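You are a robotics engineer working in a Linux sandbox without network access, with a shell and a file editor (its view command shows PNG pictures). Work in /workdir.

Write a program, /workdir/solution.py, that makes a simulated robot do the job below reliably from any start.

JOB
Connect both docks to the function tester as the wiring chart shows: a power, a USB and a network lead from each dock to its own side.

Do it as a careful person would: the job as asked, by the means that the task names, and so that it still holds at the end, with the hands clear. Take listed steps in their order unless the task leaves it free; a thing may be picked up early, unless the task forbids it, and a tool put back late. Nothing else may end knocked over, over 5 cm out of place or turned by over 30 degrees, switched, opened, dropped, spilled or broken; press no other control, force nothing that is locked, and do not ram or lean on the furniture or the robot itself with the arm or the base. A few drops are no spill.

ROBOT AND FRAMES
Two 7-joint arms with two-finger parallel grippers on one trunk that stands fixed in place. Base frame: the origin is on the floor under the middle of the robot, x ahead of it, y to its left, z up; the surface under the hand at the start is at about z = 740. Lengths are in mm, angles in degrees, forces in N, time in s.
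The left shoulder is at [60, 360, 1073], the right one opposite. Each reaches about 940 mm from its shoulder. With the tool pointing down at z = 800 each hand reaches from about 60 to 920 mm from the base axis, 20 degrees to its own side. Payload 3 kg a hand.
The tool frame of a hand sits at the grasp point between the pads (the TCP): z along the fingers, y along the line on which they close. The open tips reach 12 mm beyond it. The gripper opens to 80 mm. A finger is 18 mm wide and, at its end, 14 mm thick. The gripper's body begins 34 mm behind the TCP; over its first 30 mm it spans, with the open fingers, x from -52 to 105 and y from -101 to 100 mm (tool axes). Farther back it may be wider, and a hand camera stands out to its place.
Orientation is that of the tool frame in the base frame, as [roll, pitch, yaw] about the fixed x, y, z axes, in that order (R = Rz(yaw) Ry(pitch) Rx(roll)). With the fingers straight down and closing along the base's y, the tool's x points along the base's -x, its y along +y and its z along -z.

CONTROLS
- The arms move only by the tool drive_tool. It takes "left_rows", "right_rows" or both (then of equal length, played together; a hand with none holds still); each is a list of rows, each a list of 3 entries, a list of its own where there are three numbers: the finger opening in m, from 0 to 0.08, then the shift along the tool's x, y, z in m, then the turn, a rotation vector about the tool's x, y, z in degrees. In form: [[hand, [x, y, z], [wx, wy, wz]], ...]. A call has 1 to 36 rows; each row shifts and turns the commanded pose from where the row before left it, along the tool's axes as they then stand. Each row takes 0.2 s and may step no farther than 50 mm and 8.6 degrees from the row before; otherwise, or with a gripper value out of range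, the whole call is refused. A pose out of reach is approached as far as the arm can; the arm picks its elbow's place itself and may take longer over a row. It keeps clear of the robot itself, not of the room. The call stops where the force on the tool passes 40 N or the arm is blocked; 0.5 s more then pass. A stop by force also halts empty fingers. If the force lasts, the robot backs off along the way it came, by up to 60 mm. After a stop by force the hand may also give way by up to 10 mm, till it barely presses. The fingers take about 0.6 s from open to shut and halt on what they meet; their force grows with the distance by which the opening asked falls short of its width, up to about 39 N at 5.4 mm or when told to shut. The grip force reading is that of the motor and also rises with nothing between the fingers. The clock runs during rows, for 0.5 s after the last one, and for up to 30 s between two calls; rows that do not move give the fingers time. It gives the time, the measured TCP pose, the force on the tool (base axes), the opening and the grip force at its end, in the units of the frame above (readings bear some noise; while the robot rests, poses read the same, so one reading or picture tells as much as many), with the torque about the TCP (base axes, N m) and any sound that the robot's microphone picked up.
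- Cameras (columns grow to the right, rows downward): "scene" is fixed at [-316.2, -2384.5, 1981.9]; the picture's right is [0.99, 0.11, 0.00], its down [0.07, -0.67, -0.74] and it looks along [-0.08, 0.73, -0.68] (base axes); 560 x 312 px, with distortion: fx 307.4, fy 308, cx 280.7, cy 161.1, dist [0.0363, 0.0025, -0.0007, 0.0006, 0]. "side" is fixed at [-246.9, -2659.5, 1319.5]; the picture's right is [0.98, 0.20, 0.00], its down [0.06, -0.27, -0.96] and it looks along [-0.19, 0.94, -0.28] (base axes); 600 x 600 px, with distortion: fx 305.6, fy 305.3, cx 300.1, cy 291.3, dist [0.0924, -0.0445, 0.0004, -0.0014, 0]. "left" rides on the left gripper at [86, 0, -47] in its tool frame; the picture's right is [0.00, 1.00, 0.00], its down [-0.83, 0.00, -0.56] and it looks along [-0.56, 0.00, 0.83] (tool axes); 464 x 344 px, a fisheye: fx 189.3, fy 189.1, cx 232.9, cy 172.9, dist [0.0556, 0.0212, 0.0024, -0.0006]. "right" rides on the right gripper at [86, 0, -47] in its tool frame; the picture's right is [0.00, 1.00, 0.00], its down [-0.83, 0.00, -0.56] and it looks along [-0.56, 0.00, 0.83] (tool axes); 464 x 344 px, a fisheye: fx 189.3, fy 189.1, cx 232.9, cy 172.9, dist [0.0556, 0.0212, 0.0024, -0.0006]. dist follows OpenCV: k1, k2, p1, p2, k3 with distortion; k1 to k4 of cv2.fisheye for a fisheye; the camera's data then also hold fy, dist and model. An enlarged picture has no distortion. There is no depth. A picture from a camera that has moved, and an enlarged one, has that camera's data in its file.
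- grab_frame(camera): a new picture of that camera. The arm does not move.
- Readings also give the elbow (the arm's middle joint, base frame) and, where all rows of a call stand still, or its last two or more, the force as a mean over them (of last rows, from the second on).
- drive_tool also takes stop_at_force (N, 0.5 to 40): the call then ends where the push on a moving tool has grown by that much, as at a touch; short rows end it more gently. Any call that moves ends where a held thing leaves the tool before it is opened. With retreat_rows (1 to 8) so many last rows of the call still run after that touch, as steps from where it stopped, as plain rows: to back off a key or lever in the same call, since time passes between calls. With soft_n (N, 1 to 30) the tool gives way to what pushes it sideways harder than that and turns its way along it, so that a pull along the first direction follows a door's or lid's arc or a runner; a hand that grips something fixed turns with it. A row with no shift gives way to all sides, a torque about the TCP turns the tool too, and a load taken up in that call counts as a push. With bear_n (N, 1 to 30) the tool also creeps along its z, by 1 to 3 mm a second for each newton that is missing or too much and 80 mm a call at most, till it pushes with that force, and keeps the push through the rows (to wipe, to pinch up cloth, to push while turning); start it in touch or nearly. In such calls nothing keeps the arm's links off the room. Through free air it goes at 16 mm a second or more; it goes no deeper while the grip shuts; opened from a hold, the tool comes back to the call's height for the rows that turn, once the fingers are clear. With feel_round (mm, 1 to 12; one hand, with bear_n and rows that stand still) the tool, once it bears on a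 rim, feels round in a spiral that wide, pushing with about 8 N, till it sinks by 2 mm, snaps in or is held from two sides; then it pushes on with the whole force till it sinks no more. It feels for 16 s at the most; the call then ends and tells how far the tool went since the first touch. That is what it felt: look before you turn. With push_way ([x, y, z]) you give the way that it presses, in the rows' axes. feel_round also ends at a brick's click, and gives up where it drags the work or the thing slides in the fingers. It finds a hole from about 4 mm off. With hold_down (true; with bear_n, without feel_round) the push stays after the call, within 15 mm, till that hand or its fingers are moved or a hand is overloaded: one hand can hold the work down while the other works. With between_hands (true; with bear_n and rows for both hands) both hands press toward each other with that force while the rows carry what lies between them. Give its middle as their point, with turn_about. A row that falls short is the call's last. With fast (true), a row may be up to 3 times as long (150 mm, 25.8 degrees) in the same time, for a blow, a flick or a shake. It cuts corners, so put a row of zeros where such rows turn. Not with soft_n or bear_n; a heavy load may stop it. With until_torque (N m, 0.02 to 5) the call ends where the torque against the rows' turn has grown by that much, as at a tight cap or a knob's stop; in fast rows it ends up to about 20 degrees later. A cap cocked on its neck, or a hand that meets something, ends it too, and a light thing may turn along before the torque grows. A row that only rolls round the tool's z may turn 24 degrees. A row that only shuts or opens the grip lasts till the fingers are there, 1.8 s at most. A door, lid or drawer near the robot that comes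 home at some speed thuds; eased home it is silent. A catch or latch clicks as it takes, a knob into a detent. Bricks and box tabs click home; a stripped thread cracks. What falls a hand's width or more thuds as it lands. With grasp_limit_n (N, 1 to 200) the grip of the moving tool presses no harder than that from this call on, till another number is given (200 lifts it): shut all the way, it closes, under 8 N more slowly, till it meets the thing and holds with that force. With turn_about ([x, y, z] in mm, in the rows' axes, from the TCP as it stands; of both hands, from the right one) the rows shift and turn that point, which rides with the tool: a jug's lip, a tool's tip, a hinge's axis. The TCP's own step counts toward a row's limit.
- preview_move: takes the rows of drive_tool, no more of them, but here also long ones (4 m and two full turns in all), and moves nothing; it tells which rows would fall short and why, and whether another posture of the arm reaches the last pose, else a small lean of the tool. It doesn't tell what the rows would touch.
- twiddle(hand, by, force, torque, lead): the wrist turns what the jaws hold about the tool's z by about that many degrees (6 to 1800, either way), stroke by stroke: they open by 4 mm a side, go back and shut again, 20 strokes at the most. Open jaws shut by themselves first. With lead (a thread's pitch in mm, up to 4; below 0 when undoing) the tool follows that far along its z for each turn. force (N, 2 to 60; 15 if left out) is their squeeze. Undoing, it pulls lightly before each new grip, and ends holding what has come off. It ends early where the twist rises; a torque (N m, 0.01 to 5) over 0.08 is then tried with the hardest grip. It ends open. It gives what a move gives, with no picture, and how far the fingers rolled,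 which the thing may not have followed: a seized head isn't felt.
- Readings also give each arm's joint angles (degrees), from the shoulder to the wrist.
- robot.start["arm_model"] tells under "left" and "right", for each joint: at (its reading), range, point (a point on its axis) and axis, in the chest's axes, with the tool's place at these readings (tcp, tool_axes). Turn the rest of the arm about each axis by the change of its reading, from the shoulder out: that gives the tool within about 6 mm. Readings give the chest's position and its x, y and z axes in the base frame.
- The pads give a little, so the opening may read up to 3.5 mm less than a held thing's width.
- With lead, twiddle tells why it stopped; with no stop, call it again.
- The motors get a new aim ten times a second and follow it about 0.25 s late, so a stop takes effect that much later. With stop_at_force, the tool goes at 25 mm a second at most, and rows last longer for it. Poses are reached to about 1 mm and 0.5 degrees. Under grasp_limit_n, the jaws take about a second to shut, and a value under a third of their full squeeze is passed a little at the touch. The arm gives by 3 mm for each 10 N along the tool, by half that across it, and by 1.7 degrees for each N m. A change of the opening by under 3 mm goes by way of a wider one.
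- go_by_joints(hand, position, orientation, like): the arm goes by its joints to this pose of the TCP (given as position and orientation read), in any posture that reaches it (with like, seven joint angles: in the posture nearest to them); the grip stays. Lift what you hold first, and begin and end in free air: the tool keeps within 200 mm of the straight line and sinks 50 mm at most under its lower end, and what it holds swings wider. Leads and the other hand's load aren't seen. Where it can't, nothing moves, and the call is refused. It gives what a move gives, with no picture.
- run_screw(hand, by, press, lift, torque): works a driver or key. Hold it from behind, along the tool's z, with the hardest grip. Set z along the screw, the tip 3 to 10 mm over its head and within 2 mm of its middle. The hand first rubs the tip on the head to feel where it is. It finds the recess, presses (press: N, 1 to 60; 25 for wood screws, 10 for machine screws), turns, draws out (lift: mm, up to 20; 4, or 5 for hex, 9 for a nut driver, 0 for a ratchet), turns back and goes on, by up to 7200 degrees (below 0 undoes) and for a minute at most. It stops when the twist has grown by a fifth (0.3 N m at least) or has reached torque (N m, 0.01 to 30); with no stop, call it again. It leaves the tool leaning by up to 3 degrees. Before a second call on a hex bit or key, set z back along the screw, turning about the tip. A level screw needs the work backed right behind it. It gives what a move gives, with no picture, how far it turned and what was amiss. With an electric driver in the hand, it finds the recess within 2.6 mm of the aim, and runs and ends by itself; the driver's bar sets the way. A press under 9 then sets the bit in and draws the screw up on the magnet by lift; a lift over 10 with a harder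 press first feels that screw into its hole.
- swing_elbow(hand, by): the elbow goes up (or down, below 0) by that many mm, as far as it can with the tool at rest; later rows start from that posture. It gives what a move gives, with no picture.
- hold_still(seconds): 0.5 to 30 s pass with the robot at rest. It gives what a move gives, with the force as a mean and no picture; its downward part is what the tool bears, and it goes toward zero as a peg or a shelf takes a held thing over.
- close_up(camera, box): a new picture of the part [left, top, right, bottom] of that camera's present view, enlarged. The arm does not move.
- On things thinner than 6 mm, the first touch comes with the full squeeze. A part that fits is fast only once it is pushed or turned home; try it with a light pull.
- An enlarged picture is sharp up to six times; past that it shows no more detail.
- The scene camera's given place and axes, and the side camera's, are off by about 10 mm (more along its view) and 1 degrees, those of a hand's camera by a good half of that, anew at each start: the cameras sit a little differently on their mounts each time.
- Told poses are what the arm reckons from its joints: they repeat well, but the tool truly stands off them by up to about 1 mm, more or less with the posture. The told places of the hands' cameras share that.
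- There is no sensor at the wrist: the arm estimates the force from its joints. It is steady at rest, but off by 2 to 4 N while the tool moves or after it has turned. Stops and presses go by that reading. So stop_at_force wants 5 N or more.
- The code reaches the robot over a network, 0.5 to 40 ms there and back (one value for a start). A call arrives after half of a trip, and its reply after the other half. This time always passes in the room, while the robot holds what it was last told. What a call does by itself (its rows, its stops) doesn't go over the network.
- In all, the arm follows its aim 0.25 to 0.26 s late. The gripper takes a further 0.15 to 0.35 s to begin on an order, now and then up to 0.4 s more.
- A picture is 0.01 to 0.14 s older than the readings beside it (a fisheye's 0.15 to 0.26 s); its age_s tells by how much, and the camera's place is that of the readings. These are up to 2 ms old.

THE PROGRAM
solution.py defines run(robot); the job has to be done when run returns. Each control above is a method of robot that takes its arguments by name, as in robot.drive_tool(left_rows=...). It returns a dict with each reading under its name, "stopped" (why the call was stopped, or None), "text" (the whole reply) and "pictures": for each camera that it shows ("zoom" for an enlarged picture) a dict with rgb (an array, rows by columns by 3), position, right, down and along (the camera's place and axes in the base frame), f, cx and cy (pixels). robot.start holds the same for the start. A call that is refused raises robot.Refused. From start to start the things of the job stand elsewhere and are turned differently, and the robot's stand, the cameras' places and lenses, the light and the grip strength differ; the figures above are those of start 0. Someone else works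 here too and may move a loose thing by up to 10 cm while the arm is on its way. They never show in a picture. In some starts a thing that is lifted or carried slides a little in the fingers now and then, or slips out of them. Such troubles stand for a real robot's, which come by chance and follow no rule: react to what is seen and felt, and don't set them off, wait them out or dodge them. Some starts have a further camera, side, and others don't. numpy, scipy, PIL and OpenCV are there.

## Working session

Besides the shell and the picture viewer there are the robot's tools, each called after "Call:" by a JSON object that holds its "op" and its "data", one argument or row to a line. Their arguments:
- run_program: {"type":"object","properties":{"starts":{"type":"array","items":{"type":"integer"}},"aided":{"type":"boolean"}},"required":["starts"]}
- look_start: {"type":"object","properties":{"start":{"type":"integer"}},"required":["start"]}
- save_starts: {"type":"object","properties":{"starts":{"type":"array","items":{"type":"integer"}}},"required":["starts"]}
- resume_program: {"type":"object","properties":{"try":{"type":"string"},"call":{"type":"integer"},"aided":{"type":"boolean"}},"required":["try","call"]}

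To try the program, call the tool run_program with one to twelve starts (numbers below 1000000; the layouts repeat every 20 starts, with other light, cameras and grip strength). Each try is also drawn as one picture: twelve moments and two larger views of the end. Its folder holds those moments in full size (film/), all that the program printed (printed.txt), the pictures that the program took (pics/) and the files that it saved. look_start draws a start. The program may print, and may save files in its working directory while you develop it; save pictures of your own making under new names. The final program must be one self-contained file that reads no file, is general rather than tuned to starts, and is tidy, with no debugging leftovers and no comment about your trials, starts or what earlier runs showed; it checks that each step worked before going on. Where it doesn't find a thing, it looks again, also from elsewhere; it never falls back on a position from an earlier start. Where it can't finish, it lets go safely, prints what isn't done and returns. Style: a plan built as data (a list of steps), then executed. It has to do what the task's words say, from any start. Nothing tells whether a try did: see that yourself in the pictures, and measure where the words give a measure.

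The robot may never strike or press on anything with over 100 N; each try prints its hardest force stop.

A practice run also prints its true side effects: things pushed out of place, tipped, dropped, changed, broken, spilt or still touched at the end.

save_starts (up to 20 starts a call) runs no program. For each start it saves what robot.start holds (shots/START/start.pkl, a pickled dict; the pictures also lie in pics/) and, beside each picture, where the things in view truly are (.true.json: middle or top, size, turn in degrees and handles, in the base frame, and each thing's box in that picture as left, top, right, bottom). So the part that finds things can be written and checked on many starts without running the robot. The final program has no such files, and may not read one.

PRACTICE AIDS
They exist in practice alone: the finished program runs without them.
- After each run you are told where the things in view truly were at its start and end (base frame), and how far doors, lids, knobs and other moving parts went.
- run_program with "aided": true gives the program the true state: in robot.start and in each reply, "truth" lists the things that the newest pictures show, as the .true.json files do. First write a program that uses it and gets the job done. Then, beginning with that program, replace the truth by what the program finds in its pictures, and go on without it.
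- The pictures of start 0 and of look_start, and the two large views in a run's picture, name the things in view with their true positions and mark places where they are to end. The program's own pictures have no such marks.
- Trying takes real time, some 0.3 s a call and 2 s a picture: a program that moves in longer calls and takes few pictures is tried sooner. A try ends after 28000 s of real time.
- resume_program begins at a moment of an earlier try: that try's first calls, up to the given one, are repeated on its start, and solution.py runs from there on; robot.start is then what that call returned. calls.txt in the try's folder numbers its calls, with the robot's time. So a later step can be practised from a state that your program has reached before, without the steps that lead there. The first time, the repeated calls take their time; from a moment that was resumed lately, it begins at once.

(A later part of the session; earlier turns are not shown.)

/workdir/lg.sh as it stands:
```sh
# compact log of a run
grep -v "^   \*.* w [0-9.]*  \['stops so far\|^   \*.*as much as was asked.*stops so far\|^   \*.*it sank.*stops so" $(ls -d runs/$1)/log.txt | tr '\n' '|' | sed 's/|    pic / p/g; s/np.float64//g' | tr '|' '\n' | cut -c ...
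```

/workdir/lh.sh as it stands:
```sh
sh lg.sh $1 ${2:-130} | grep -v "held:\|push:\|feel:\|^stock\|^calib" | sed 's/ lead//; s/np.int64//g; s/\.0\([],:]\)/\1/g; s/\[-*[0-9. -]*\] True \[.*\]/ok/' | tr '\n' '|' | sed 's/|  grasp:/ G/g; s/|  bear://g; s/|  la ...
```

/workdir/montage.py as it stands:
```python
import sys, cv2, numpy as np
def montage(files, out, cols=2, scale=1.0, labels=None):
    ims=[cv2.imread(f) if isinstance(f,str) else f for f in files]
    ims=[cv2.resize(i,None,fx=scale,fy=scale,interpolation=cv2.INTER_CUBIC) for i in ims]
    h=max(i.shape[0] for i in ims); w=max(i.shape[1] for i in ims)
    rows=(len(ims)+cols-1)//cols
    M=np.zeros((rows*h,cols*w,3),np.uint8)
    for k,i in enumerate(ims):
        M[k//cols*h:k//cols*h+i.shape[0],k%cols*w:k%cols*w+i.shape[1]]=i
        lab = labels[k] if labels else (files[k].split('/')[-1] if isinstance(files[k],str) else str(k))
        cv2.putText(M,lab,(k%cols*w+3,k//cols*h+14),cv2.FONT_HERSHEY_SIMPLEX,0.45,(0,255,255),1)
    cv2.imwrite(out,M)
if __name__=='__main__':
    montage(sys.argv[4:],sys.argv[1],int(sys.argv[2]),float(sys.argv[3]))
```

Call:
{"op": "run_program", "data": {
  "starts": [14,1,17,12,6,16]
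}}

```text
start 14: the program ran to its end; ended at 2639 s after 1702 calls; force stops 0; side effects: none; picture: runs/026_start14/film.png
truly, at the start (base frame, mm): power lead middle [371.0, 56.0, 744.0]; power plug middle [469.0, 97.0, 746.0], turned -81.0 degrees; power plug middle [470.0, 46.0, 746.0], turned -79.0 degrees; usb lead middle [278.0, 232.0, 742.0]; usb plug middle [358.0, 297.0, 744.0], turned -66.0 degrees; usb plug middle [379.0, 250.0, 744.0], turned -66.0 degrees; network lead middle [288.0, 148.0, 743.0]; network plug middle [389.0, 176.0, 747.0], turned -89.0 degrees; network plug middle [390.0, 124.0, 747.0], turned -89.0 degrees; power lead middle [373.0, -149.0, 743.0]; power plug middle [472.0, -121.0, 746.0], turned -89.0 degrees; power plug middle [473.0, -173.0, 746.0], turned -89.0 degrees; usb lead middle [346.0, -7.0, 743.0]; usb plug middle [449.0, -10.0, 745.0], turned -105.0 degrees; usb plug middle [434.0, -60.0, 744.0], turned -106.0 degrees; network lead middle [482.0, -281.0, 743.0]
truly, at the end (base frame, mm): power lead middle [419.0, 153.0, 761.0]; power plug middle [516.0, 194.0, 776.0], turned -90.0 degrees; power plug middle [516.0, 114.0, 776.0], turned -90.0 degrees; usb lead middle [424.0, 153.0, 759.0]; usb plug middle [516.0, 230.0, 776.0], turned -90.0 degrees; usb plug middle [516.0, 79.0, 776.0], turned -91.0 degrees; network lead middle [438.0, 154.0, 758.0]; network plug middle [519.0, 266.0, 775.0], turned -90.0 degrees; network plug middle [519.0, 42.0, 776.0], turned -90.0 degrees; power lead middle [419.0, -134.0, 759.0]; power plug middle [516.0, -94.0, 776.0], turned -90.0 degrees; power plug middle [516.0, -174.0, 776.0], turned -90.0 degrees; usb lead middle [424.0, -140.0,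 766.0]; usb plug middle [516.0, -58.0, 776.0], turned -90.0 degrees; usb plug middle [516.0, -209.0, 776.0], turned -91.0 degrees; network lead middle [436.0, -134.0, 765.0]
183 sort_out right: the right arm was stopped on its way
524 sort_out right: the fingers shut to 0.0 mm instead of 4 mm
586 sort_out right: the fingers shut to 0.0 mm instead of 4 mm
634 sort_out right: the fingers shut to 0.0 mm instead of 4 mm
696 sort_out right: the fingers shut to 0.0 mm instead of 4 mm
744 sort_out right: the fingers shut to 0.0 mm instead of 4 mm
806 sort_out right: the fingers shut to 0.0 mm instead of 4 mm
854 sort_out right: the fingers shut to 0.0 mm instead of 4 mm
916 sort_out right: the fingers shut to 0.0 mm instead of 4 mm
964 sort_out right: the fingers shut to 0.0 mm instead of 4 mm
1020 sort_out right: the fingers shut to 0.0 mm instead of 4 mm
1297 connect right USB lead: the fingers shut to 0.0 mm instead of 4 mm
1317 connect right USB lead: the fingers shut to 0.0 mm instead of 4 mm
1702 All six leads are plugged in.

start 1: the program ran to its end; ended at 1992 s after 1252 calls; force stops 1, the hardest at 40 N; side effects: none; picture: runs/026_start1/film.png
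truly, at the start (base frame, mm): power lead middle [364.0, 96.0, 743.0]; power plug middle [467.0, 96.0, 746.0], turned -104.0 degrees; power plug middle [454.0, 46.0, 746.0], turned -104.0 degrees; usb lead middle [374.0, 251.0, 745.0]; usb plug middle [462.0, 305.0, 744.0], turned -78.0 degrees; usb plug middle [477.0, 255.0, 744.0], turned -72.0 degrees; network lead middle [370.0, 222.0, 745.0]; network plug middle [471.0, 191.0, 747.0], turned -121.0 degrees; network plug middle [442.0, 145.0, 747.0], turned -122.0 degrees; power lead middle [361.0, -100.0, 743.0]; power plug middle [459.0, -133.0, 746.0], turned -123.0 degrees; power plug middle [430.0, -177.0, 746.0], turned -123.0 degrees; usb lead middle [353.0, -21.0, 742.0]; usb plug middle [456.0, -30.0, 744.0], turned -110.0 degrees; usb plug middle [438.0, -79.0, 744.0], turned -110.0 degrees; network lead middle [329.0, -207.0, 743.0]
truly, at the end (base frame, mm): power lead middle [419.0, 155.0, 760.0]; power plug middle [516.0, 194.0, 776.0], turned -90.0 degrees; power plug middle [516.0, 114.0, 776.0], turned -90.0 degrees; usb lead middle [424.0, 152.0, 759.0]; usb plug middle [516.0, 230.0, 776.0], turned -90.0 degrees; usb plug middle [516.0, 78.0, 776.0], turned -91.0 degrees; network lead middle [438.0, 153.0, 759.0]; network plug middle [519.0, 266.0, 776.0], turned -90.0 degrees; network plug middle [519.0, 42.0, 776.0], turned -90.0 degrees; power lead middle [419.0, -133.0, 759.0]; power plug middle [516.0, -94.0, 776.0], turned -90.0 degrees; power plug middle [516.0, -174.0, 776.0], turned -90.0 degrees; usb lead middle [423.0, -134.0, 765.0]; usb plug middle [516.0, -58.0, 776.0], turned -90.0 degrees; usb plug middle [516.0, -210.0, 776.0], turned -90.0 degrees; network lead middle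 [436.0, -134.0, 765.0]
704 sort_out right: a move was refused: it found no way there; nothing moved
1252 All six leads are plugged in.

start 17: the program ran to its end; ended at 1891 s after 1189 calls; force stops 2, the hardest at 40 N; side effects: none; picture: runs/026_start17/film.png
truly, at the start (base frame, mm): power lead middle [463.0, 42.0, 743.0]; power plug middle [558.0, 82.0, 746.0], turned -82.0 degrees; power plug middle [565.0, 30.0, 746.0], turned -82.0 degrees; usb lead middle [410.0, 219.0, 742.0]; usb plug middle [487.0, 287.0, 744.0], turned -63.0 degrees; usb plug middle [511.0, 241.0, 744.0], turned -66.0 degrees; network lead middle [427.0, 165.0, 744.0]; network plug middle [532.0, 178.0, 747.0], turned -96.0 degrees; network plug middle [524.0, 127.0, 747.0], turned -99.0 degrees; power lead middle [512.0, -153.0, 745.0]; power plug middle [618.0, -142.0, 746.0], turned -98.0 degrees; power plug middle [602.0, -194.0, 746.0], turned -94.0 degrees; usb lead middle [527.0, -118.0, 742.0]; usb plug middle [602.0, -47.0, 744.0], turned -61.0 degrees; usb plug middle [626.0, -93.0, 744.0], turned -62.0 degrees; network lead middle [471.0, -213.0, 743.0]
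truly, at the end (base frame, mm): power lead middle [569.0, 156.0, 760.0]; power plug middle [666.0, 194.0, 776.0], turned -90.0 degrees; power plug middle [666.0, 114.0, 776.0], turned -90.0 degrees; usb lead middle [574.0, 155.0, 759.0]; usb plug middle [666.0, 230.0, 776.0], turned -90.0 degrees; usb plug middle [666.0, 78.0, 776.0], turned -90.0 degrees; network lead middle [587.0, 154.0, 760.0]; network plug middle [669.0, 266.0, 776.0], turned -90.0 degrees; network plug middle [669.0, 42.0, 776.0], turned -90.0 degrees; power lead middle [571.0, -139.0, 756.0]; power plug middle [666.0, -94.0, 776.0], turned -90.0 degrees; power plug middle [666.0, -174.0, 776.0], turned -90.0 degrees; usb lead middle [573.0, -134.0, 763.0]; usb plug middle [666.0, -58.0, 776.0], turned -90.0 degrees; usb plug middle [666.0, -210.0, 776.0], turned -90.0 degrees; network lead middle [586.0, -135.0, 764.0]
232 sort_out right: the fingers shut to 28.1 mm instead of 17 mm
1189 All six leads are plugged in.

start 12: the program ran to its end; ended at 1300 s after 845 calls; force stops 0; side effects: none; picture: runs/026_start12/film.png
truly, at the start (base frame, mm): power lead middle [502.0, 99.0, 743.0]; power plug middle [608.0, 104.0, 746.0], turned -111.0 degrees; power plug middle [589.0, 55.0, 746.0], turned -111.0 degrees; usb lead middle [530.0, 325.0, 742.0]; usb plug middle [631.0, 304.0, 744.0], turned -117.0 degrees; usb plug middle [608.0, 257.0, 744.0], turned -117.0 degrees; network lead middle [431.0, 156.0, 743.0]; network plug middle [531.0, 189.0, 747.0], turned -86.0 degrees; network plug middle [534.0, 137.0, 747.0], turned -86.0 degrees; power lead middle [479.0, -172.0, 745.0]; power plug middle [573.0, -127.0, 746.0], turned -77.0 degrees; power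 plug middle [581.0, -178.0, 746.0], turned -78.0 degrees; usb lead middle [531.0, 0.0, 742.0]; usb plug middle [633.0, 7.0, 744.0], turned -101.0 degrees; usb plug middle [623.0, -44.0, 744.0], turned -101.0 degrees; network lead middle [513.0, -207.0, 759.0]
truly, at the end (base frame, mm): power lead middle [570.0, 141.0, 760.0]; power plug middle [666.0, 194.0, 776.0], turned -90.0 degrees; power plug middle [666.0, 114.0, 776.0], turned -90.0 degrees; usb lead middle [574.0, 155.0, 759.0]; usb plug middle [666.0, 230.0, 776.0], turned -90.0 degrees; usb plug middle [666.0, 78.0, 776.0], turned -90.0 degrees; network lead middle [588.0, 154.0, 759.0]; network plug middle [669.0, 266.0, 776.0], turned -90.0 degrees; network plug middle [669.0, 42.0, 776.0], turned -90.0 degrees; power lead middle [569.0, -134.0, 759.0]; power plug middle [666.0, -94.0, 776.0], turned -90.0 degrees; power plug middle [666.0, -174.0, 776.0], turned -90.0 degrees; usb lead middle [573.0, -134.0, 767.0]; usb plug middle [666.0, -58.0, 776.0], turned -90.0 degrees; usb plug middle [666.0, -210.0, 776.0], turned -90.0 degrees; network lead middle [586.0, -133.0, 767.0]
845 All six leads are plugged in.

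start 6: the program ran to its end; ended at 5107 s after 3396 calls; force stops 2, the hardest at 40 N; side effects: none; picture: runs/026_start6/film.png
truly, at the start (base frame, mm): power lead middle [385.0, 56.0, 744.0]; power plug middle [484.0, 86.0, 746.0], turned -88.0 degrees; power plug middle [484.0, 34.0, 746.0], turned -90.0 degrees; usb lead middle [376.0, 302.0, 742.0]; usb plug middle [475.0, 332.0, 744.0], turned -88.0 degrees; usb plug middle [477.0, 280.0, 744.0], turned -88.0 degrees; network lead middle [366.0, 210.0, 743.0]; network plug middle [464.0, 173.0, 747.0], turned -125.0 degrees; network plug middle [435.0, 131.0, 747.0], turned -125.0 degrees; power lead middle [338.0, -207.0, 744.0]; power plug middle [409.0, -132.0, 746.0], turned -58.0 degrees; power plug middle [438.0, -175.0, 746.0], turned -58.0 degrees; usb lead middle [306.0, 29.0, 742.0]; usb plug middle [406.0, 58.0, 744.0], turned -90.0 degrees; usb plug middle [406.0, 5.0, 744.0], turned -89.0 degrees; network lead middle [327.0, -203.0, 745.0]
truly, at the end (base frame, mm): power lead middle [419.0, 157.0, 758.0]; power plug middle [516.0, 194.0, 776.0], turned -90.0 degrees; power plug middle [516.0, 114.0, 776.0], turned -90.0 degrees; usb lead middle [425.0, 161.0, 759.0]; usb plug middle [516.0, 230.0, 776.0], turned -90.0 degrees; usb plug middle [516.0, 78.0, 775.0], turned -91.0 degrees; network lead middle [402.0, 126.0, 766.0]; network plug middle [384.0, 251.0, 752.0], turned -150.0 degrees; network plug middle [519.0, 43.0, 776.0], turned 89.0 degrees; power lead middle [419.0, -134.0, 759.0]; power plug middle [516.0, -94.0, 776.0], turned -90.0 degrees; power plug middle [516.0, -174.0, 776.0], turned -90.0 degrees; usb lead middle [423.0, -134.0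, 764.0]; usb plug middle [516.0, -58.0, 776.0], turned -90.0 degrees; usb plug middle [516.0, -210.0, 777.0], turned -90.0 degrees; network lead middle [394.0, 252.0, 759.0]
 loose plug of the right network lead was found
1874 connect right network lead: no loose plug of the right network lead was found
1904 connect right network lead: no loose plug of the right network lead was found
1934 connect right network lead: no loose plug of the right network lead was found
1964 connect right network lead: no loose plug of the right network lead was found
1994 connect right network lead: no loose plug of the right network lead was found
2101 inspect right: no loose plug of the right network lead was found
2140 inspect right: no loose plug of the right network lead was found
2179 inspect right: no loose plug of the right network lead was found
2218 inspect right: no loose plug of the right network lead was found
2257 inspect right: no loose plug of the right network lead was found
2281 connect left network lead: there is no open place for the plug
2307 connect left network lead: there is no open place for the plug
2333 connect left network lead: there is no open place for the plug
2337 connect left network lead: the left arm was stopped on its way
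2339 connect left network lead: the left arm was stopped on its way
2368 connect left network lead: the fingers shut to 0.0 mm instead of 4 mm
2403 connect left network lead: the fingers shut to 0.0 mm instead of 4 mm
2435 connect left network lead: there is no open place for the plug
2472 connect left network lead: the fingers shut to 0.0 mm instead of 4 mm
2504 connect left network lead: there is no open place for the plug
2535 connect left network lead: there is no open place for the plug
2565 connect left network lead: there is no open place for the plug
2632 connect left USB lead: the fingers shut to 19.3 mm instead of 17 mm
2774 inspect left: the fingers shut to 27.4 mm instead of 15 mm
2984 inspect left: the fingers shut to 13.5 mm instead of 15 mm
3021 inspect left: the fingers shut to 13.4 mm instead of 15 mm
3057 inspect left: the fingers shut to 13.4 mm instead of 15 mm
3087 inspect left: the fingers shut to 13.5 mm instead of 15 mm
3152 inspect right: the fingers shut to 0.0 mm instead of 4 mm
3210 inspect right: the fingers shut to 0.0 mm instead of 4 mm
3270 inspect right: the fingers shut to 0.0 mm instead of 4 mm
3329 inspect right: the fingers shut to 0.0 mm instead of 4 mm
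3387 inspect right: the fingers shut to 0.0 mm instead of 15 mm
3396 Not done: the right network lead is not plugged in; the left network lead is not plugged in; inspect right; inspect left; inspect right

start 16: the program ran to its end; ended at 2399 s after 1546 calls; force stops 0; side effects: none; picture: runs/026_start16/film.png
truly, at the start (base frame, mm): power lead middle [524.0, 63.0, 744.0]; power plug middle [613.0, 111.0, 746.0], turned -76.0 degrees; power plug middle [628.0, 61.0, 746.0], turned -79.0 degrees; usb lead middle [609.0, 341.0, 742.0]; usb plug middle [704.0, 380.0, 744.0], turned -83.0 degrees; usb plug middle [711.0, 328.0, 744.0], turned -83.0 degrees; network lead middle [509.0, 159.0, 743.0]; network plug middle [599.0, 212.0, 747.0], turned -74.0 degrees; network plug middle [614.0, 163.0, 747.0], turned -74.0 degrees; power lead middle [537.0, -121.0, 743.0]; power plug middle [640.0, -116.0, 746.0], turned -102.0 degrees; power plug middle [630.0, -167.0, 746.0], turned -102.0 degrees; usb lead middle [503.0, 11.0, 743.0]; usb plug middle [604.0, -7.0, 744.0], turned -115.0 degrees; usb plug middle [582.0, -54.0, 744.0], turned -115.0 degrees; network lead middle [430.0, -226.0, 743.0]
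truly, at the end (base frame, mm): power lead middle [569.0, 154.0, 760.0]; power plug middle [666.0, 194.0, 776.0], turned -90.0 degrees; power plug middle [666.0, 114.0, 776.0], turned -90.0 degrees; usb lead middle [574.0, 155.0, 760.0]; usb plug middle [666.0, 230.0, 776.0], turned -90.0 degrees; usb plug middle [666.0, 78.0, 776.0], turned -90.0 degrees; network lead middle [588.0, 154.0, 760.0]; network plug middle [669.0, 266.0, 776.0], turned -90.0 degrees; network plug middle [669.0, 42.0, 776.0], turned -90.0 degrees; power lead middle [581.0, -144.0, 763.0]; power plug middle [666.0, -94.0, 776.0], turned 90.0 degrees; power plug middle [666.0, -174.0, 777.0], turned 90.0 degrees; usb lead middle [573.0, -134.0, 764.0]; usb plug middle [666.0, -58.0, 776.0], turned -90.0 degrees; usb plug middle [666.0, -210.0, 776.0], turned -90.0 degrees; network lead middle [586.0, -134.0, 765.0]
135 sort_out right: the lead slipped from the fingers
184 sort_out right: the lead slipped from the fingers
282 sort_out right: the lead slipped from the fingers
348 sort_out right: the lead slipped from the fingers
443 sort_out right: the lead slipped from the fingers
556 sort_out right: the lead slipped from the fingers
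614 sort_out right: the lead slipped from the fingers
670 sort_out right: the lead slipped from the fingers
1000 connect right power lead: the plug did not snap in
1047 connect right power lead: the plug did not snap in
1325 connect left network lead: the lead slipped from the fingers
1546 All six leads are plugged in.
```

```bash
cd /workdir && sh lh.sh 026_start6 150 | head -120
```

```text
    pic 11 p16 p21 p27 p35 p40 p44 p48
berth right power Lane(x=-100, y=-154)
berth right network Lane(x=-80, y=-252.0)
berth right USB Lane(x=-155, y=-54)
berth left network Lane(x=-100, y=154)
berth left USB Lane(x=-60, y=324.0)
berth left power Lane(x=-155, y=54)
lay out left network [Lane(x=-100, y=154)]  p140
== left network [32, 256] (-97,122 -36° 1.40) (-67,165 -36° 1.40)
  lift left network right at [-218.  233.] to Lane(x=-100, y=154) G cost 0.0 open 18 yaw 56 z -0.4 width 3.0 p184
== left network [32, 256] (-101,122 0° 1.40) (-102,191 0° 1.40)
lay out left USB [Lane(x=-60, y=324.0)]  p188
== left USB [68, 220] (-48,269 0° 1.33) (-52,321 0° 1.34)
  lift left USB right at [-218.  284.] to Lane(x=-60, y=324.0) G cost 0.0 open 18 yaw 105 z 0.2 width 2.9 p234
== left USB [68, 220] (-53,303 0° 1.34) (-53,343 0° 1.34)
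lay out left power [Lane(x=-100, y=415), Lane(x=-50, y=415)]  p240
== left power [104, 184] (-45,23 0° 1.40) (-45,75 0° 1.39)
  lift left power left at [-201.   23.] to Lane(x=0, y=415) G cost 2.1 open 18 yaw -38 z -0.0 width 2.9 p274
== left power [104, 184] (-8,382 -12° 1.40) (-3,429 -12° 1.40)
lay out right USB [Lane(x=-155, y=-54), Lane(x=-100, y=-55)]  p285
== right USB [-68, -220] (-122,-4 0° 1.38) (-123,48 0° 1.40) p288
  move right USB (-123,47 -0° 0.94) by 17.0 at 4.0 G cost 0.0 open 29 yaw -0 z -0.3 width 16.3 L (-78,51 0° 0.94) p306
== right USB [-68, -220] (-119,-5 -12° 1.38) (-78,50 -6° 1.40) p309
  move right USB (-120,-4 -11° 0.92) by 17.0 at 4.0 G cost 0.0 open 29 yaw -11 z -0.4 width 16.3 L (-78,-7 0° 0.92) p325
== right USB [-68, -220] (-77,-6 0° 1.39) (-78,50 0° 1.40)
lay out right network [Lane(x=-80, y=-252.0), Lane(x=-100, y=-255)]  p330
== right network [-32, -256] (-132,-285 -24° 1.40) (-100,-242 -30° 1.40)
  lift right network left at [-257. -176.] to Lane(x=-80, y=-252.0) G cost 0.0 open 18 yaw -115 z -0.5 width 3.2 p378
== right network [-32, -256] (-94,-294 6° 1.40) (-77,-228 0° 1.40)
lay out right USB [Lane(x=-155, y=-54), Lane(x=-100, y=-55)]  p382
== right USB [-68, -220] (-77,-7 0° 1.39) (-77,50 0° 1.40)
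  lift right USB right at [-241.   19.] to Lane(x=-155, y=-54) G cost 0.0 open 18 yaw 93 z -0.5 width 3.2 p413
== right USB [-68, -220] (-154,-93 -6° 1.38) (-158,-19 0° 1.40)
lay out left power [Lane(x=-155, y=54)]  p423
== left power [104, 184] (-8,382 -12° 1.40) (-3,429 -12° 1.40) p428
  move left power (-9,383 -13° 0.98) by 12.0 at 4.0 G cost 0.0 open 24 yaw -13 z -0.6 width 11.3 L (-49,370 0° 0.98) p447
== left power [104, 184] (-46,367 -6° 1.40) (-4,429 -6° 1.40)
!! 447 sort_out right: the plug lies out of reach p457 p461 p465 p475 p479 p484
lay out left power [Lane(x=-155, y=54)]  p488
== left power [104, 184] (-46,367 -6° 1.40) (-3,429 -6° 1.40) p493
  move left power (-46,367 -6° 0.98) by 4.0 at 33.0 G cost 2.5 open 16 yaw -6 z 7.1 width 0.0
!! 504 sort_out right: the fingers shut to 0.0 mm instead of 4 mm p520 p524 p528 p538 p542 p547
lay out left power [Lane(x=-155, y=54)]  p551
== left power [104, 184] (-46,367 -6° 1.40) (-4,429 -6° 1.40) p556
  move left power (-47,367 -7° 0.99) by 4.0 at 43.0 G cost 2.5 open 16 yaw -7 z -0.6 width 3.0 L (-49,372 0° 0.99) p580
== left power [104, 184] (-48,369 0° 1.40) (-3,429 -6° 1.40)
!! 580 sort_out right: the plug lies out of reach p590 p594 p598 p608 p612 p617
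lay out right network [Lane(x=-100, y=-335), Lane(x=-50, y=-335)]  p628
== right network [-32, -256] (-96,-295 6° 1.40) (-77,-228 0° 1.40)
  lift right network left at [-252. -250.] to Lane(x=-100, y=-335) G cost 0.0 open 18 yaw -87 z 0.3 width 0.0
!! 645 sort_out right: the fingers shut to 0.0 mm instead of 4 mm p662 p666 p670 p680 p684 p689
lay out right power [Lane(x=-100, y=-154), Lane(x=-100, y=-155)]  p700
== right power [-104, -184] (-91,-187 24° 1.40) (-121,-154 36° 1.40)
  lift right power left at [-246. -267.] to Lane(x=-100, y=-154) G cost 0.0 open 18 yaw -45 z -0.6 width 3.1 p747
== right power [-104, -184] (-91,-175 0° 1.40) (-108,-115 0° 1.40)
lay out right network [Lane(x=-80, y=-252.0), Lane(x=-100, y=-235)]  p751 p754 p758 p762 p766 p770 p776
== right network [-32, -256] (-115,59 174° 0.00) (-102,123 0° 1.39)
  lift right network left at [-259.  136.] to Lane(x=-80, y=-252.0) G cost 1.8 open 18 yaw -56 z -0.1 width 2.9 p827 p831 p835 p839 p843 p847 p853
== right network [-32, -256] (-80,-281 0° 0.00) (-80,-223 0° 0.00)
!! 853 sort_out right: no loose plug of the right network was found p858 p862 p866
   * 871 l [ 397.1  272.7 1317. ] F [ 0.8 -0.1  1. ] w 10.8  ['heard: thud, thud'] p876 p880 p885
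lay out right network [Lane(x=-80, y=-252.0), Lane(x=-100, y=-235)]  p896 p899 p903 p907 p911 p915 p921
== right network [-32, -256] (-15,-69 -24° 0.00) (-14,176 -24° 0.00)
!! 921 sort_out right: no loose plug of the right network was found p926 p930 p934 p944 p948 p953
lay out right network [Lane(x=-80, y=-252.0), Lane(x=-100, y=-235)]  p965 p968 p972 p976 p980 p984 p990
== right network [-32, -256] (-16,-62 -24° 0.00) (-13,168 -36° 0.00)
!! 990 sort_out right: no loose plug of the right network was found p995 p999 p1003 p1013 p1017 p1022
lay out right network [Lane(x=-80, y=-252.0), Lane(x=-100, y=-235)]  p1034 p1037 p1041 p1045 p1049 p1053 p1059
== right network [-32, -256] (-15,-56 -18° 0.00) (-12,152 -48° 0.00)
!! 1059 sort_out right: no loose plug of the right network was found p1064 p1068 p1072 p1082 p1086 p1091
lay out left network [Lane(x=-100, y=154)]  p1096
== left network [32, 256] (-127,333 -78° 1.28) (-219,352 -96° 1.40) p1099
  move left network (-218,353 -95° 0.99) by 15.0 at 4.0 G cost 4.5 open 54 yaw -47 z 12.3 width 2.7
!! 1108 sort_out right: the fingers shut to 2.7 mm instead of 15 mm p1126 p1130 p1134 p1144 p1148 p1153
lay out left network [Lane(x=-100, y=154)]  p1157
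== left network [32, 256] (-71,288 -42° 1.07) (-213,380 -114° 1.40) p1161
  move left network (-213,380 -112° 0.99) by 15.0 at 4.0 G cost 5.0 open 36 yaw 44 z 0.1 width 14.5
!! 1171 sort_out right: there is no open place for the plug p1188 p1192 p1196 p1206 p1210 p1215
lay out left network [Lane(x=-100, y=154), Lane(x=-100, y=155)] covered p1220
== left network [32, 256] (-171,337 12° 1.29) (-216,376 -126° 1.30) p1224
  move left network (-214,377 -125° 0.99) by 15.0 at 4.0 G cost 7.4 open 24 yaw 43 z 5.8 width 14.3
!! 1236 sort_out right: there is no open place for the plug p1254 p1258 p1262 p1272 p1276 p1281
lay out left network [Lane(x=-100, y=154), Lane(x=-100, y=155)] covered p1286
== left network [32, 256] (-170,339 0° 1.21) (-130,396 -6° 1.32) p1289
  move left network (-168,338 -1° 0.98) by 15.0 at 4.0 G cost 4.2 open 27 yaw -1 z 3.2 width 14.4 L (-79,263 0° 0.98) p1309
== left network [32, 256] (-80,268 -18° 1.40) (-125,393 0° 1.33) p1313
  move left network (-125,391 -0° 0.94) by 15.0 at 4.0 G cost 5.1 open 20 yaw -0 z 6.3 width 14.6 L (-47,377 0° 0.94) p1338
== left network [32, 256] (-86,263 -36° 1.40) (-50,388 12° 1.40) p1343 p1347 p1352 p1363 p1367 p1371
lay out left network [Lane(x=-100, y=154), Lane(x=-100, y=155)]  p1381
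== left network [32, 256] (-212,373 -120° 1.40) (-50,388 12° 1.40) p1384
  move left network (-211,373 -117° 0.99) by 15.0 at 4.0 G cost 3.2 open 31 yaw 51 z -0.4 width 14.5
!! 1394 sort_out right: there is no open place for the plug p1411 p1415 p1419 p1429 p1433 p1438
lay out left power [Lane(x=-155, y=54)] covered p1442
== left power [104, 184] (-48,369 0° 1.40) (-4,429 -6° 1.40) p1447
  move left power (-49,369 -1° 0.98) by 4.0 at 33.0 G cost 3.9 open 8 yaw -3 z 10.0 width 0.0
!! 1459 sort_out right: the fingers shut to 0.0 mm instead of 4 mm p1475 p1479 p1483 p1493 p1497 p1502
lay out left power [Lane(x=-155, y=54)] covered p1506
== left power [104, 184] (-48,369 0° 1.40) (-4,429 -6° 1.40) p1511
  move left power (-49,369 -1° 0.98) by 4.0 at 33.0 G cost 4.5 open 12 yaw -2 z 6.1 width 3.3 L (-49,371 0° 0.98)
   * 1524 l [446.3 379.7 784.7] F [ 0.6 -1.3  2.9] w 0.0 stopped in row 7 (left hand): the held thing left the tool; the commanded p 
!! 1524 sort_out right: the slipped from the fingers p1540 p1544 p1548 p1558 p1562 p1567
== right power [-104, -184] (-92,-176 0° 1.40) (-108,-114 0° 1.40) p1581
 plug (-108,-115 1° 0.99) -> -104.0 0.0 G cost 0.0 open 24 yaw 1 z -0.3 width 11.5 p1592 p1594 p1596 ok p1608
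== right power [-184] (-88,-177 -18° 1.40) p1611
 plug (-89,-176 -18° 0.99) -> -184.0 0.0 G cost 0.0 open 24 yaw -18 z -0.6 width 11.5 p1622 p1624 p1626 ok p1639 p1642 p1646 p1650 p1654 p1658 p1664
== right network [-32, -256] (-88,263 -36° 0.00) (-130,338 -90° 0.00)
!! 1664 connect right network: no loose plug of the right network lead was found p1669 p1672 p1676 p1680 p1684 p1688 p1694
== right network [-32, -256] (-88,263 -36° 0.00) (-130,338 -90° 0.00)
!! 1694 connect right network: no loose plug of the right network lead was found p1699 p1702 p1706 p1710 p1714 p1718 p1724
== right network [-32, -256] (-88,263 -36° 0.00) (-130,338 -90° 0.00)
!! 1724 connect right network: no loose plug of the right network lead was found p1729 p1732 p1736 p1740 p1744 p1748 p1754
== right network [-32, -256] (-88,263 -36° 0.00) (-130,338 -90° 0.00)
!! 1754 connect right network: no loose plug of the right network lead was found p1759 p1762 p1766 p1770 p1774 p1778 p1784
== right network [-32, -256] (-88,263 -36° 0.00) (-130,338 -90° 0.00)
!! 1784 connect right network: no loose plug of the right network lead was found p1789 p1792 p1796 p1800 p1804 p1808 p1814
== right network [-32, -256] (-88,263 -36° 0.00) (-130,338 -90° 0.00)
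!! 1814 connect right network: no loose plug of the right network lead was found p1819 p1822 p1826 p1830 p1834 p1838 p1844
== right network [-32, -256] (-88,263 -36° 0.00) (-130,338 -90° 0.00)
!! 1844 connect right network: no loose plug of the right network lead was found p1849 p1852 p1856 p1860 p1864 p1868 p1874
== right network [-32, -256] (-88,263 -36° 0.00) (-130,338 -90° 0.00)
```

```bash
cd /workdir && python3 pics.py 026_start6 4 0.85 617 628 689 700 747 751 754 827
```

```text
(no output)
```

View /workdir/v/a.png

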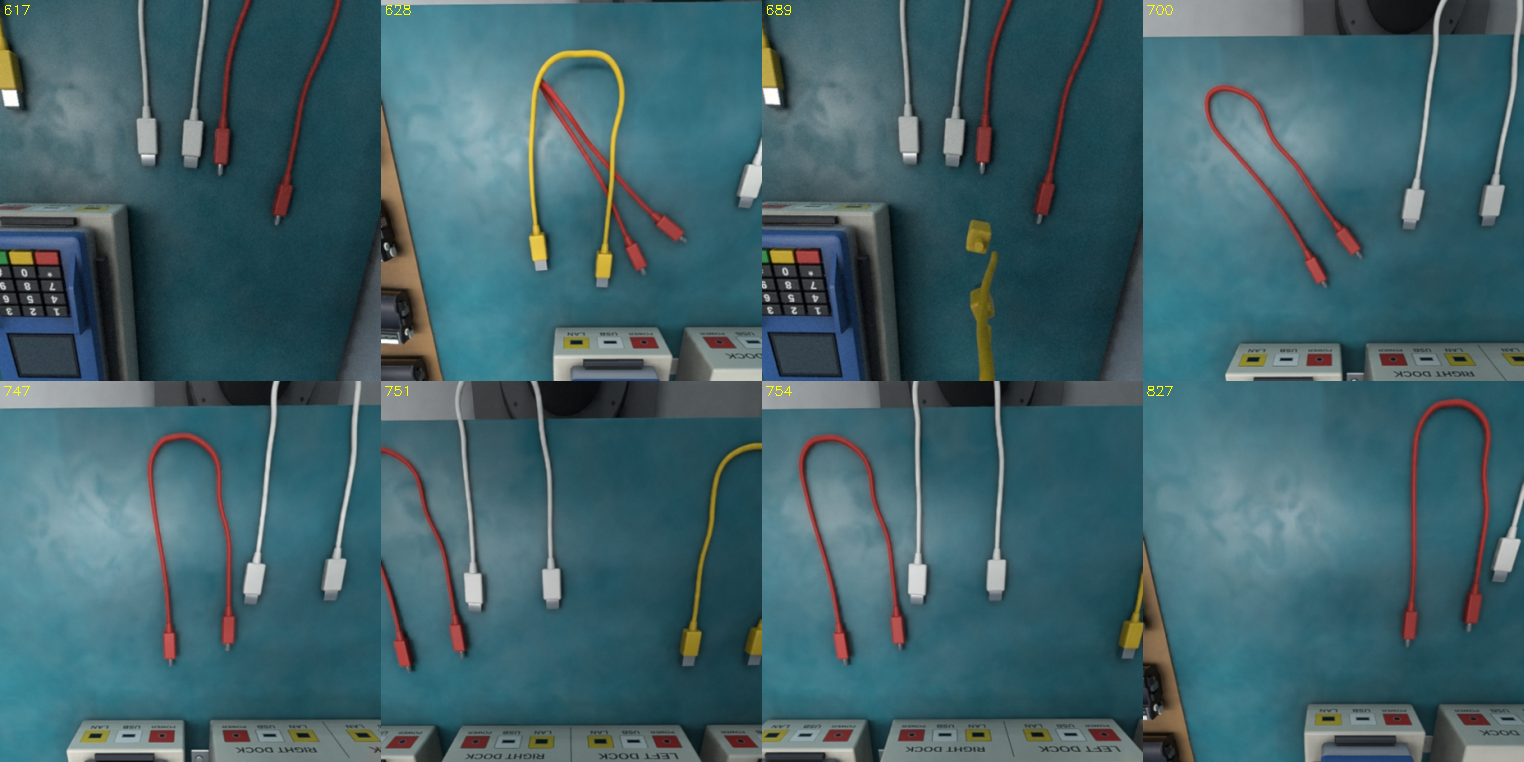

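```bash
cd /workdir && sh lh.sh 026_start14 150 | sed 's/Lane(x=\([-0-9]*\), y=\([-0-9.]*\))/<\1,\2>/g' | head -75
```

```text
    pic 12 p17 p22 p28 p36 p41 p45 p49
berth right power <-100,-154>
berth right network <-80,-252.0>
berth right USB <-155,-54>
berth left network <-100,154>
berth left USB <-60,324.0>
berth left power <-155,54>
lay out right power [<-100,-154>]  p133
== right power [-104, -184] (-57,-183 0° 1.40) (-58,-131 0° 1.40)
  lift right power right at [-223. -156.] to <-100,-154> G cost 0.0 open 18 yaw 90 z 0.3 width 3.1 p164
== right power [-104, -184] (-89,-168 0° 1.39) (-98,-123 0° 1.40)
lay out right network [<-80,-252.0>]  p168
== right network [-32, -256] (22,-367 -30° 1.40) (50,-323 -30° 1.40) p172
  move right network (21,-367 -33° 0.99) by 15.0 at 4.0 G cost 1.4 open 31 yaw -45 z -0.1 width 14.3 L (-50,-355 0° 0.99)
   * 183 r [ 476.4 -344.1  808.9] F [-1.4  1.3  0.1] w 0.0 stopped (right hand): the held thing left the tool; the commanded pose is n 
!! 183 sort_out right: the right arm was stopped on its way p191 p195 p199 p209 p213 p218
lay out left USB [<-60,324.0>]  p222
== left USB [68, 220] (-149,240 24° 1.38) (-170,287 24° 1.38) p225
  move left USB (-171,287 25° 0.99) by 17.0 at 4.0 G cost 0.6 open 29 yaw 25 z 0.8 width 16.4 L (-71,317 0° 0.99) p244
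== left USB [68, 220] (-137,237 -36° 1.36) (-70,315 -12° 1.35) p247
  move left USB (-140,238 -35° 0.88) by 17.0 at 4.0 G cost 0.0 open 29 yaw -35 z -0.5 width 16.4 L (-79,267 0° 0.88) p266
== left USB [68, 220] (-78,267 0° 1.37) (-70,315 -12° 1.35)
lay out left USB [<-60,324.0>]  p269
== left USB [68, 220] (-79,266 0° 1.37) (-70,314 -12° 1.34)
  lift left USB right at [-240.  306.] to <-60,324.0> G cost 0.0 open 18 yaw 87 z -0.0 width 2.8 p315
== left USB [68, 220] (-57,296 0° 1.35) (-50,340 0° 1.35)
lay out right network [<-80,-252.0>]  p325
== right network [-32, -256] (9,-379 -18° 1.40) (50,-325 -18° 1.40)
  lift right network right at [-114. -275.] to <-80,-252.0> G cost 0.3 open 18 yaw 40 z -0.2 width 2.4 p355
== right network [-32, -256] (-111,-258 36° 1.24) (-71,-234 0° 1.40)
lay out right network [<-80,-252.0>]  p358
== right network [-32, -256] (-111,-258 36° 1.24) (-71,-233 0° 1.40)
  lift right network right at [-242. -255.] to <-80,-252.0> G cost 0.0 open 18 yaw 75 z -0.3 width 2.8 p388
== right network [-32, -256] (-81,-279 6° 1.40) (-70,-243 0° 1.40)
lay out right USB [<-155,-54>, <-100,-55>] covered p392
== right USB [-68, -220] (-95,-71 -18° 1.39) (-79,-19 -12° 1.39)
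  lift right USB right at [-243.    3.] to <-155,-54> G cost 0.0 open 18 yaw 75 z -0.7 width 3.1 p422
== right USB [-68, -220] (-152,-88 0° 1.40) (-157,-22 0° 1.40) p425 p429 p433 p443 p447 p452
lay out right USB [<0,-335>, <-100,-355>]  p462
== right USB [-68, -220] (-152,-88 0° 1.40) (-157,-22 0° 1.40) p465
  move right USB (-158,-21 0° 0.99) by 17.0 at 4.0 G cost 0.1 open 29 yaw 0 z -0.8 width 16.4 L (-64,-34 0° 0.99) p483
== right USB [-68, -220] (-143,-95 -30° 1.40) (-66,-35 -24° 1.40) p486
  move right USB (-143,-94 -27° 0.99) by 4.0 at 43.0 G cost 2.6 open 16 yaw -35 z -0.7 width 2.8 L (-80,-84 0° 0.99) p505
== right USB [-68, -220] (-79,-83 0° 1.40) (-65,-36 -12° 1.40)
lay out left power [<-155,54>, <-100,55>] covered p516
== left power [104, 184] (-62,21 66° 1.34) (-64,49 54° 1.32)
  lift left power left at [-155.  -97.] to <-155,54> G cost 2.6 open 9 yaw -54 z 3.3 width 0.0
!! 524 sort_out right: the fingers shut to 0.0 mm instead of 4 mm p540 p544 p548 p558 p562 p567
lay out right USB [<0,-335>, <-100,-355>]  p577
== right USB [-68, -220] (-80,-85 -6° 1.40) (-66,-36 -12° 1.40)
  lift right USB right at [-231.  -32.] to <0,-335> G cost 0.0 open 18 yaw 75 z 4.0 width 0.0
!! 586 sort_out right: the fingers shut to 0.0 mm instead of 4 mm p594 p598 p602 p612 p616 p621
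lay out left power [<-155,54>, <-100,55>] covered p626
== left power [104, 184] (-61,22 66° 1.34) (-63,48 54° 1.32)
  lift left power left at [-155.  -98.] to <-155,54> G cost 2.6 open 13 yaw -54 z 2.9 width 0.0
!! 634 sort_out right: the fingers shut to 0.0 mm instead of 4 mm p650 p654 p658 p668 p672 p677
lay out right USB [<0,-335>, <-100,-355>]  p687
== right USB [-68, -220] (-82,-86 -6° 1.40) (-65,-36 -12° 1.40)
  lift right USB right at [-231.  -27.] to <0,-335> G cost 0.5 open 13 yaw 72 z 3.4 width 0.0
!! 696 sort_out right: the fingers shut to 0.0 mm instead of 4 mm p704 p708 p712 p722 p726 p731
lay out left power [<-155,54>, <-100,55>] covered p736
== left power [104, 184] (-62,22 66° 1.33) (-63,50 54° 1.33)
  lift left power left at [-156.  -95.] to <-155,54> G cost 3.0 open 18 yaw -56 z 3.4 width 0.0
!! 744 sort_out right: the fingers shut to 0.0 mm instead of 4 mm p760 p764 p768 p778 p782 p787
lay out right USB [<0,-335>, <-100,-355>]  p797
== right USB [-68, -220] (-85,-88 -6° 1.40) (-65,-35 -12° 1.40)
  lift right USB right at [-232.  -25.] to <0,-335> G cost 0.0 open 18 yaw 70 z 3.5 width 0.0
!! 806 sort_out right: the fingers shut to 0.0 mm instead of 4 mm p814 p818 p822 p832 p836 p841
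lay out left power [<-155,54>, <-100,55>] covered p846
== left power [104, 184] (-62,21 66° 1.34) (-65,48 54° 1.33)
  lift left power left at [-158.  -97.] to <-155,54> G cost 3.9 open 9 yaw -54 z 3.2 width 0.0
!! 854 sort_out right: the fingers shut to 0.0 mm instead of 4 mm p870 p874 p878 p888 p892 p897
lay out right USB [<0,-335>, <-100,-355>]  p907
== right USB [-68, -220] (-85,-89 -6° 1.40) (-65,-35 -12° 1.40)
  lift right USB right at [-232.  -24.] to <0,-335> G cost 0.9 open 9 yaw 70 z 3.4 width 0.0
```

```bash
cd /workdir && python3 pics.py 026_start14 4 0.85 168 191 392 422 462 516 577 626
```

```text
(no output)
```

View /workdir/v/a.png

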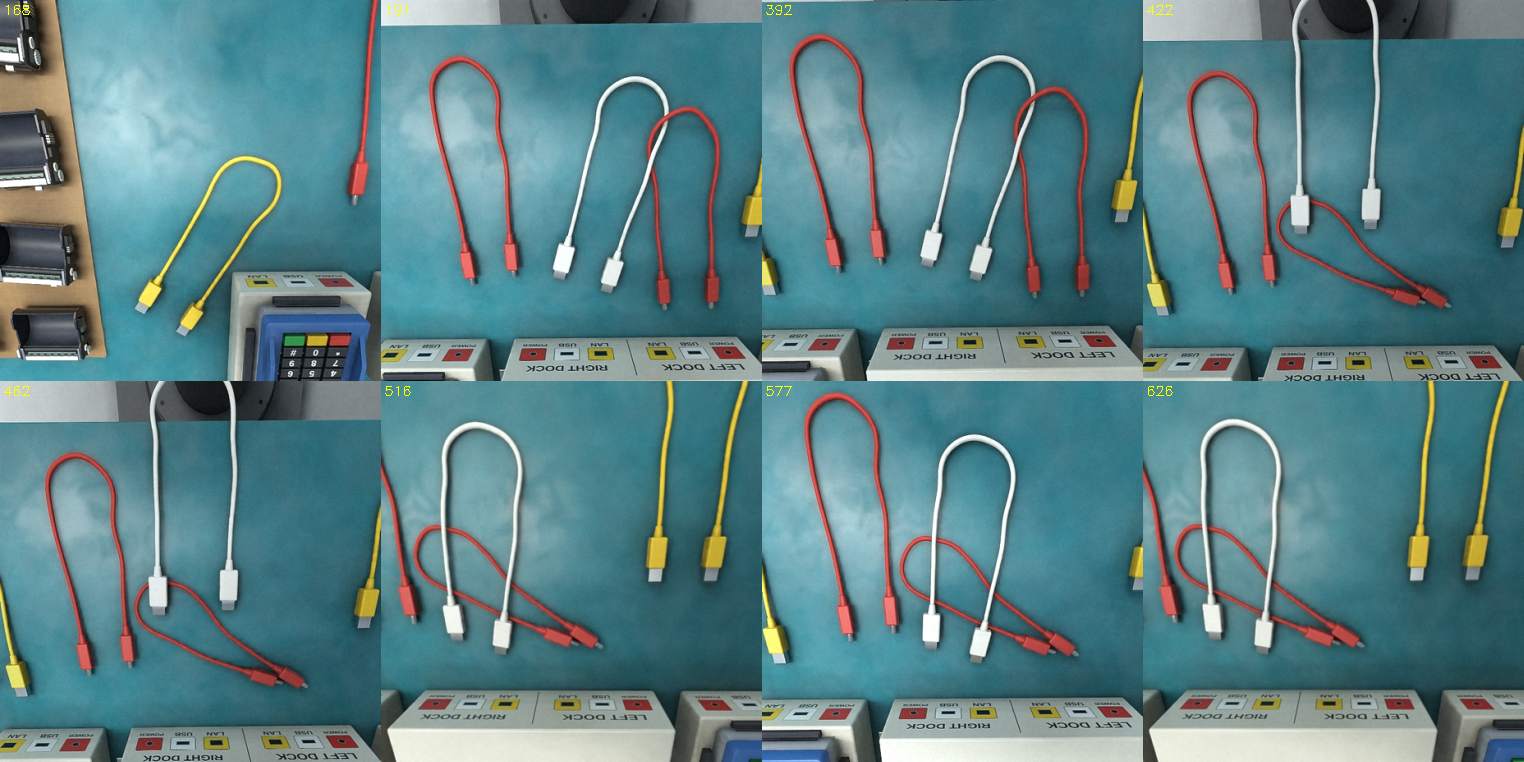

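```bash
cd /workdir && sed -n '519,525p;581,587p' runs/026_start14/calls.txt | cut -c1-330; echo; sed -n '640,650p' runs/026_start6/calls.txt | cut -c1-300
```

```text
519 783.2 s go_by_joints
520 784.2 s go_by_joints
521 786.3 s drive_tool
522 789.3 s drive_tool
523 790.2 s drive_tool
524 791.5 s drive_tool
525 792.8 s drive_tool
581 877.3 s go_by_joints
582 878.6 s go_by_joints
583 880.8 s drive_tool
584 883.5 s drive_tool
585 884.4 s drive_tool
586 885.7 s drive_tool
587 887.0 s drive_tool

640 978.1 s go_by_joints
641 979.4 s go_by_joints
642 980.4 s go_by_joints
643 982.5 s drive_tool
644 985.4 s drive_tool
645 986.8 s drive_tool
646 988.1 s drive_tool
647 992.0 s drive_tool
648 993.0 s go_by_joints
649 994.2 s go_by_joints
650 995.9 s go_by_joints
```

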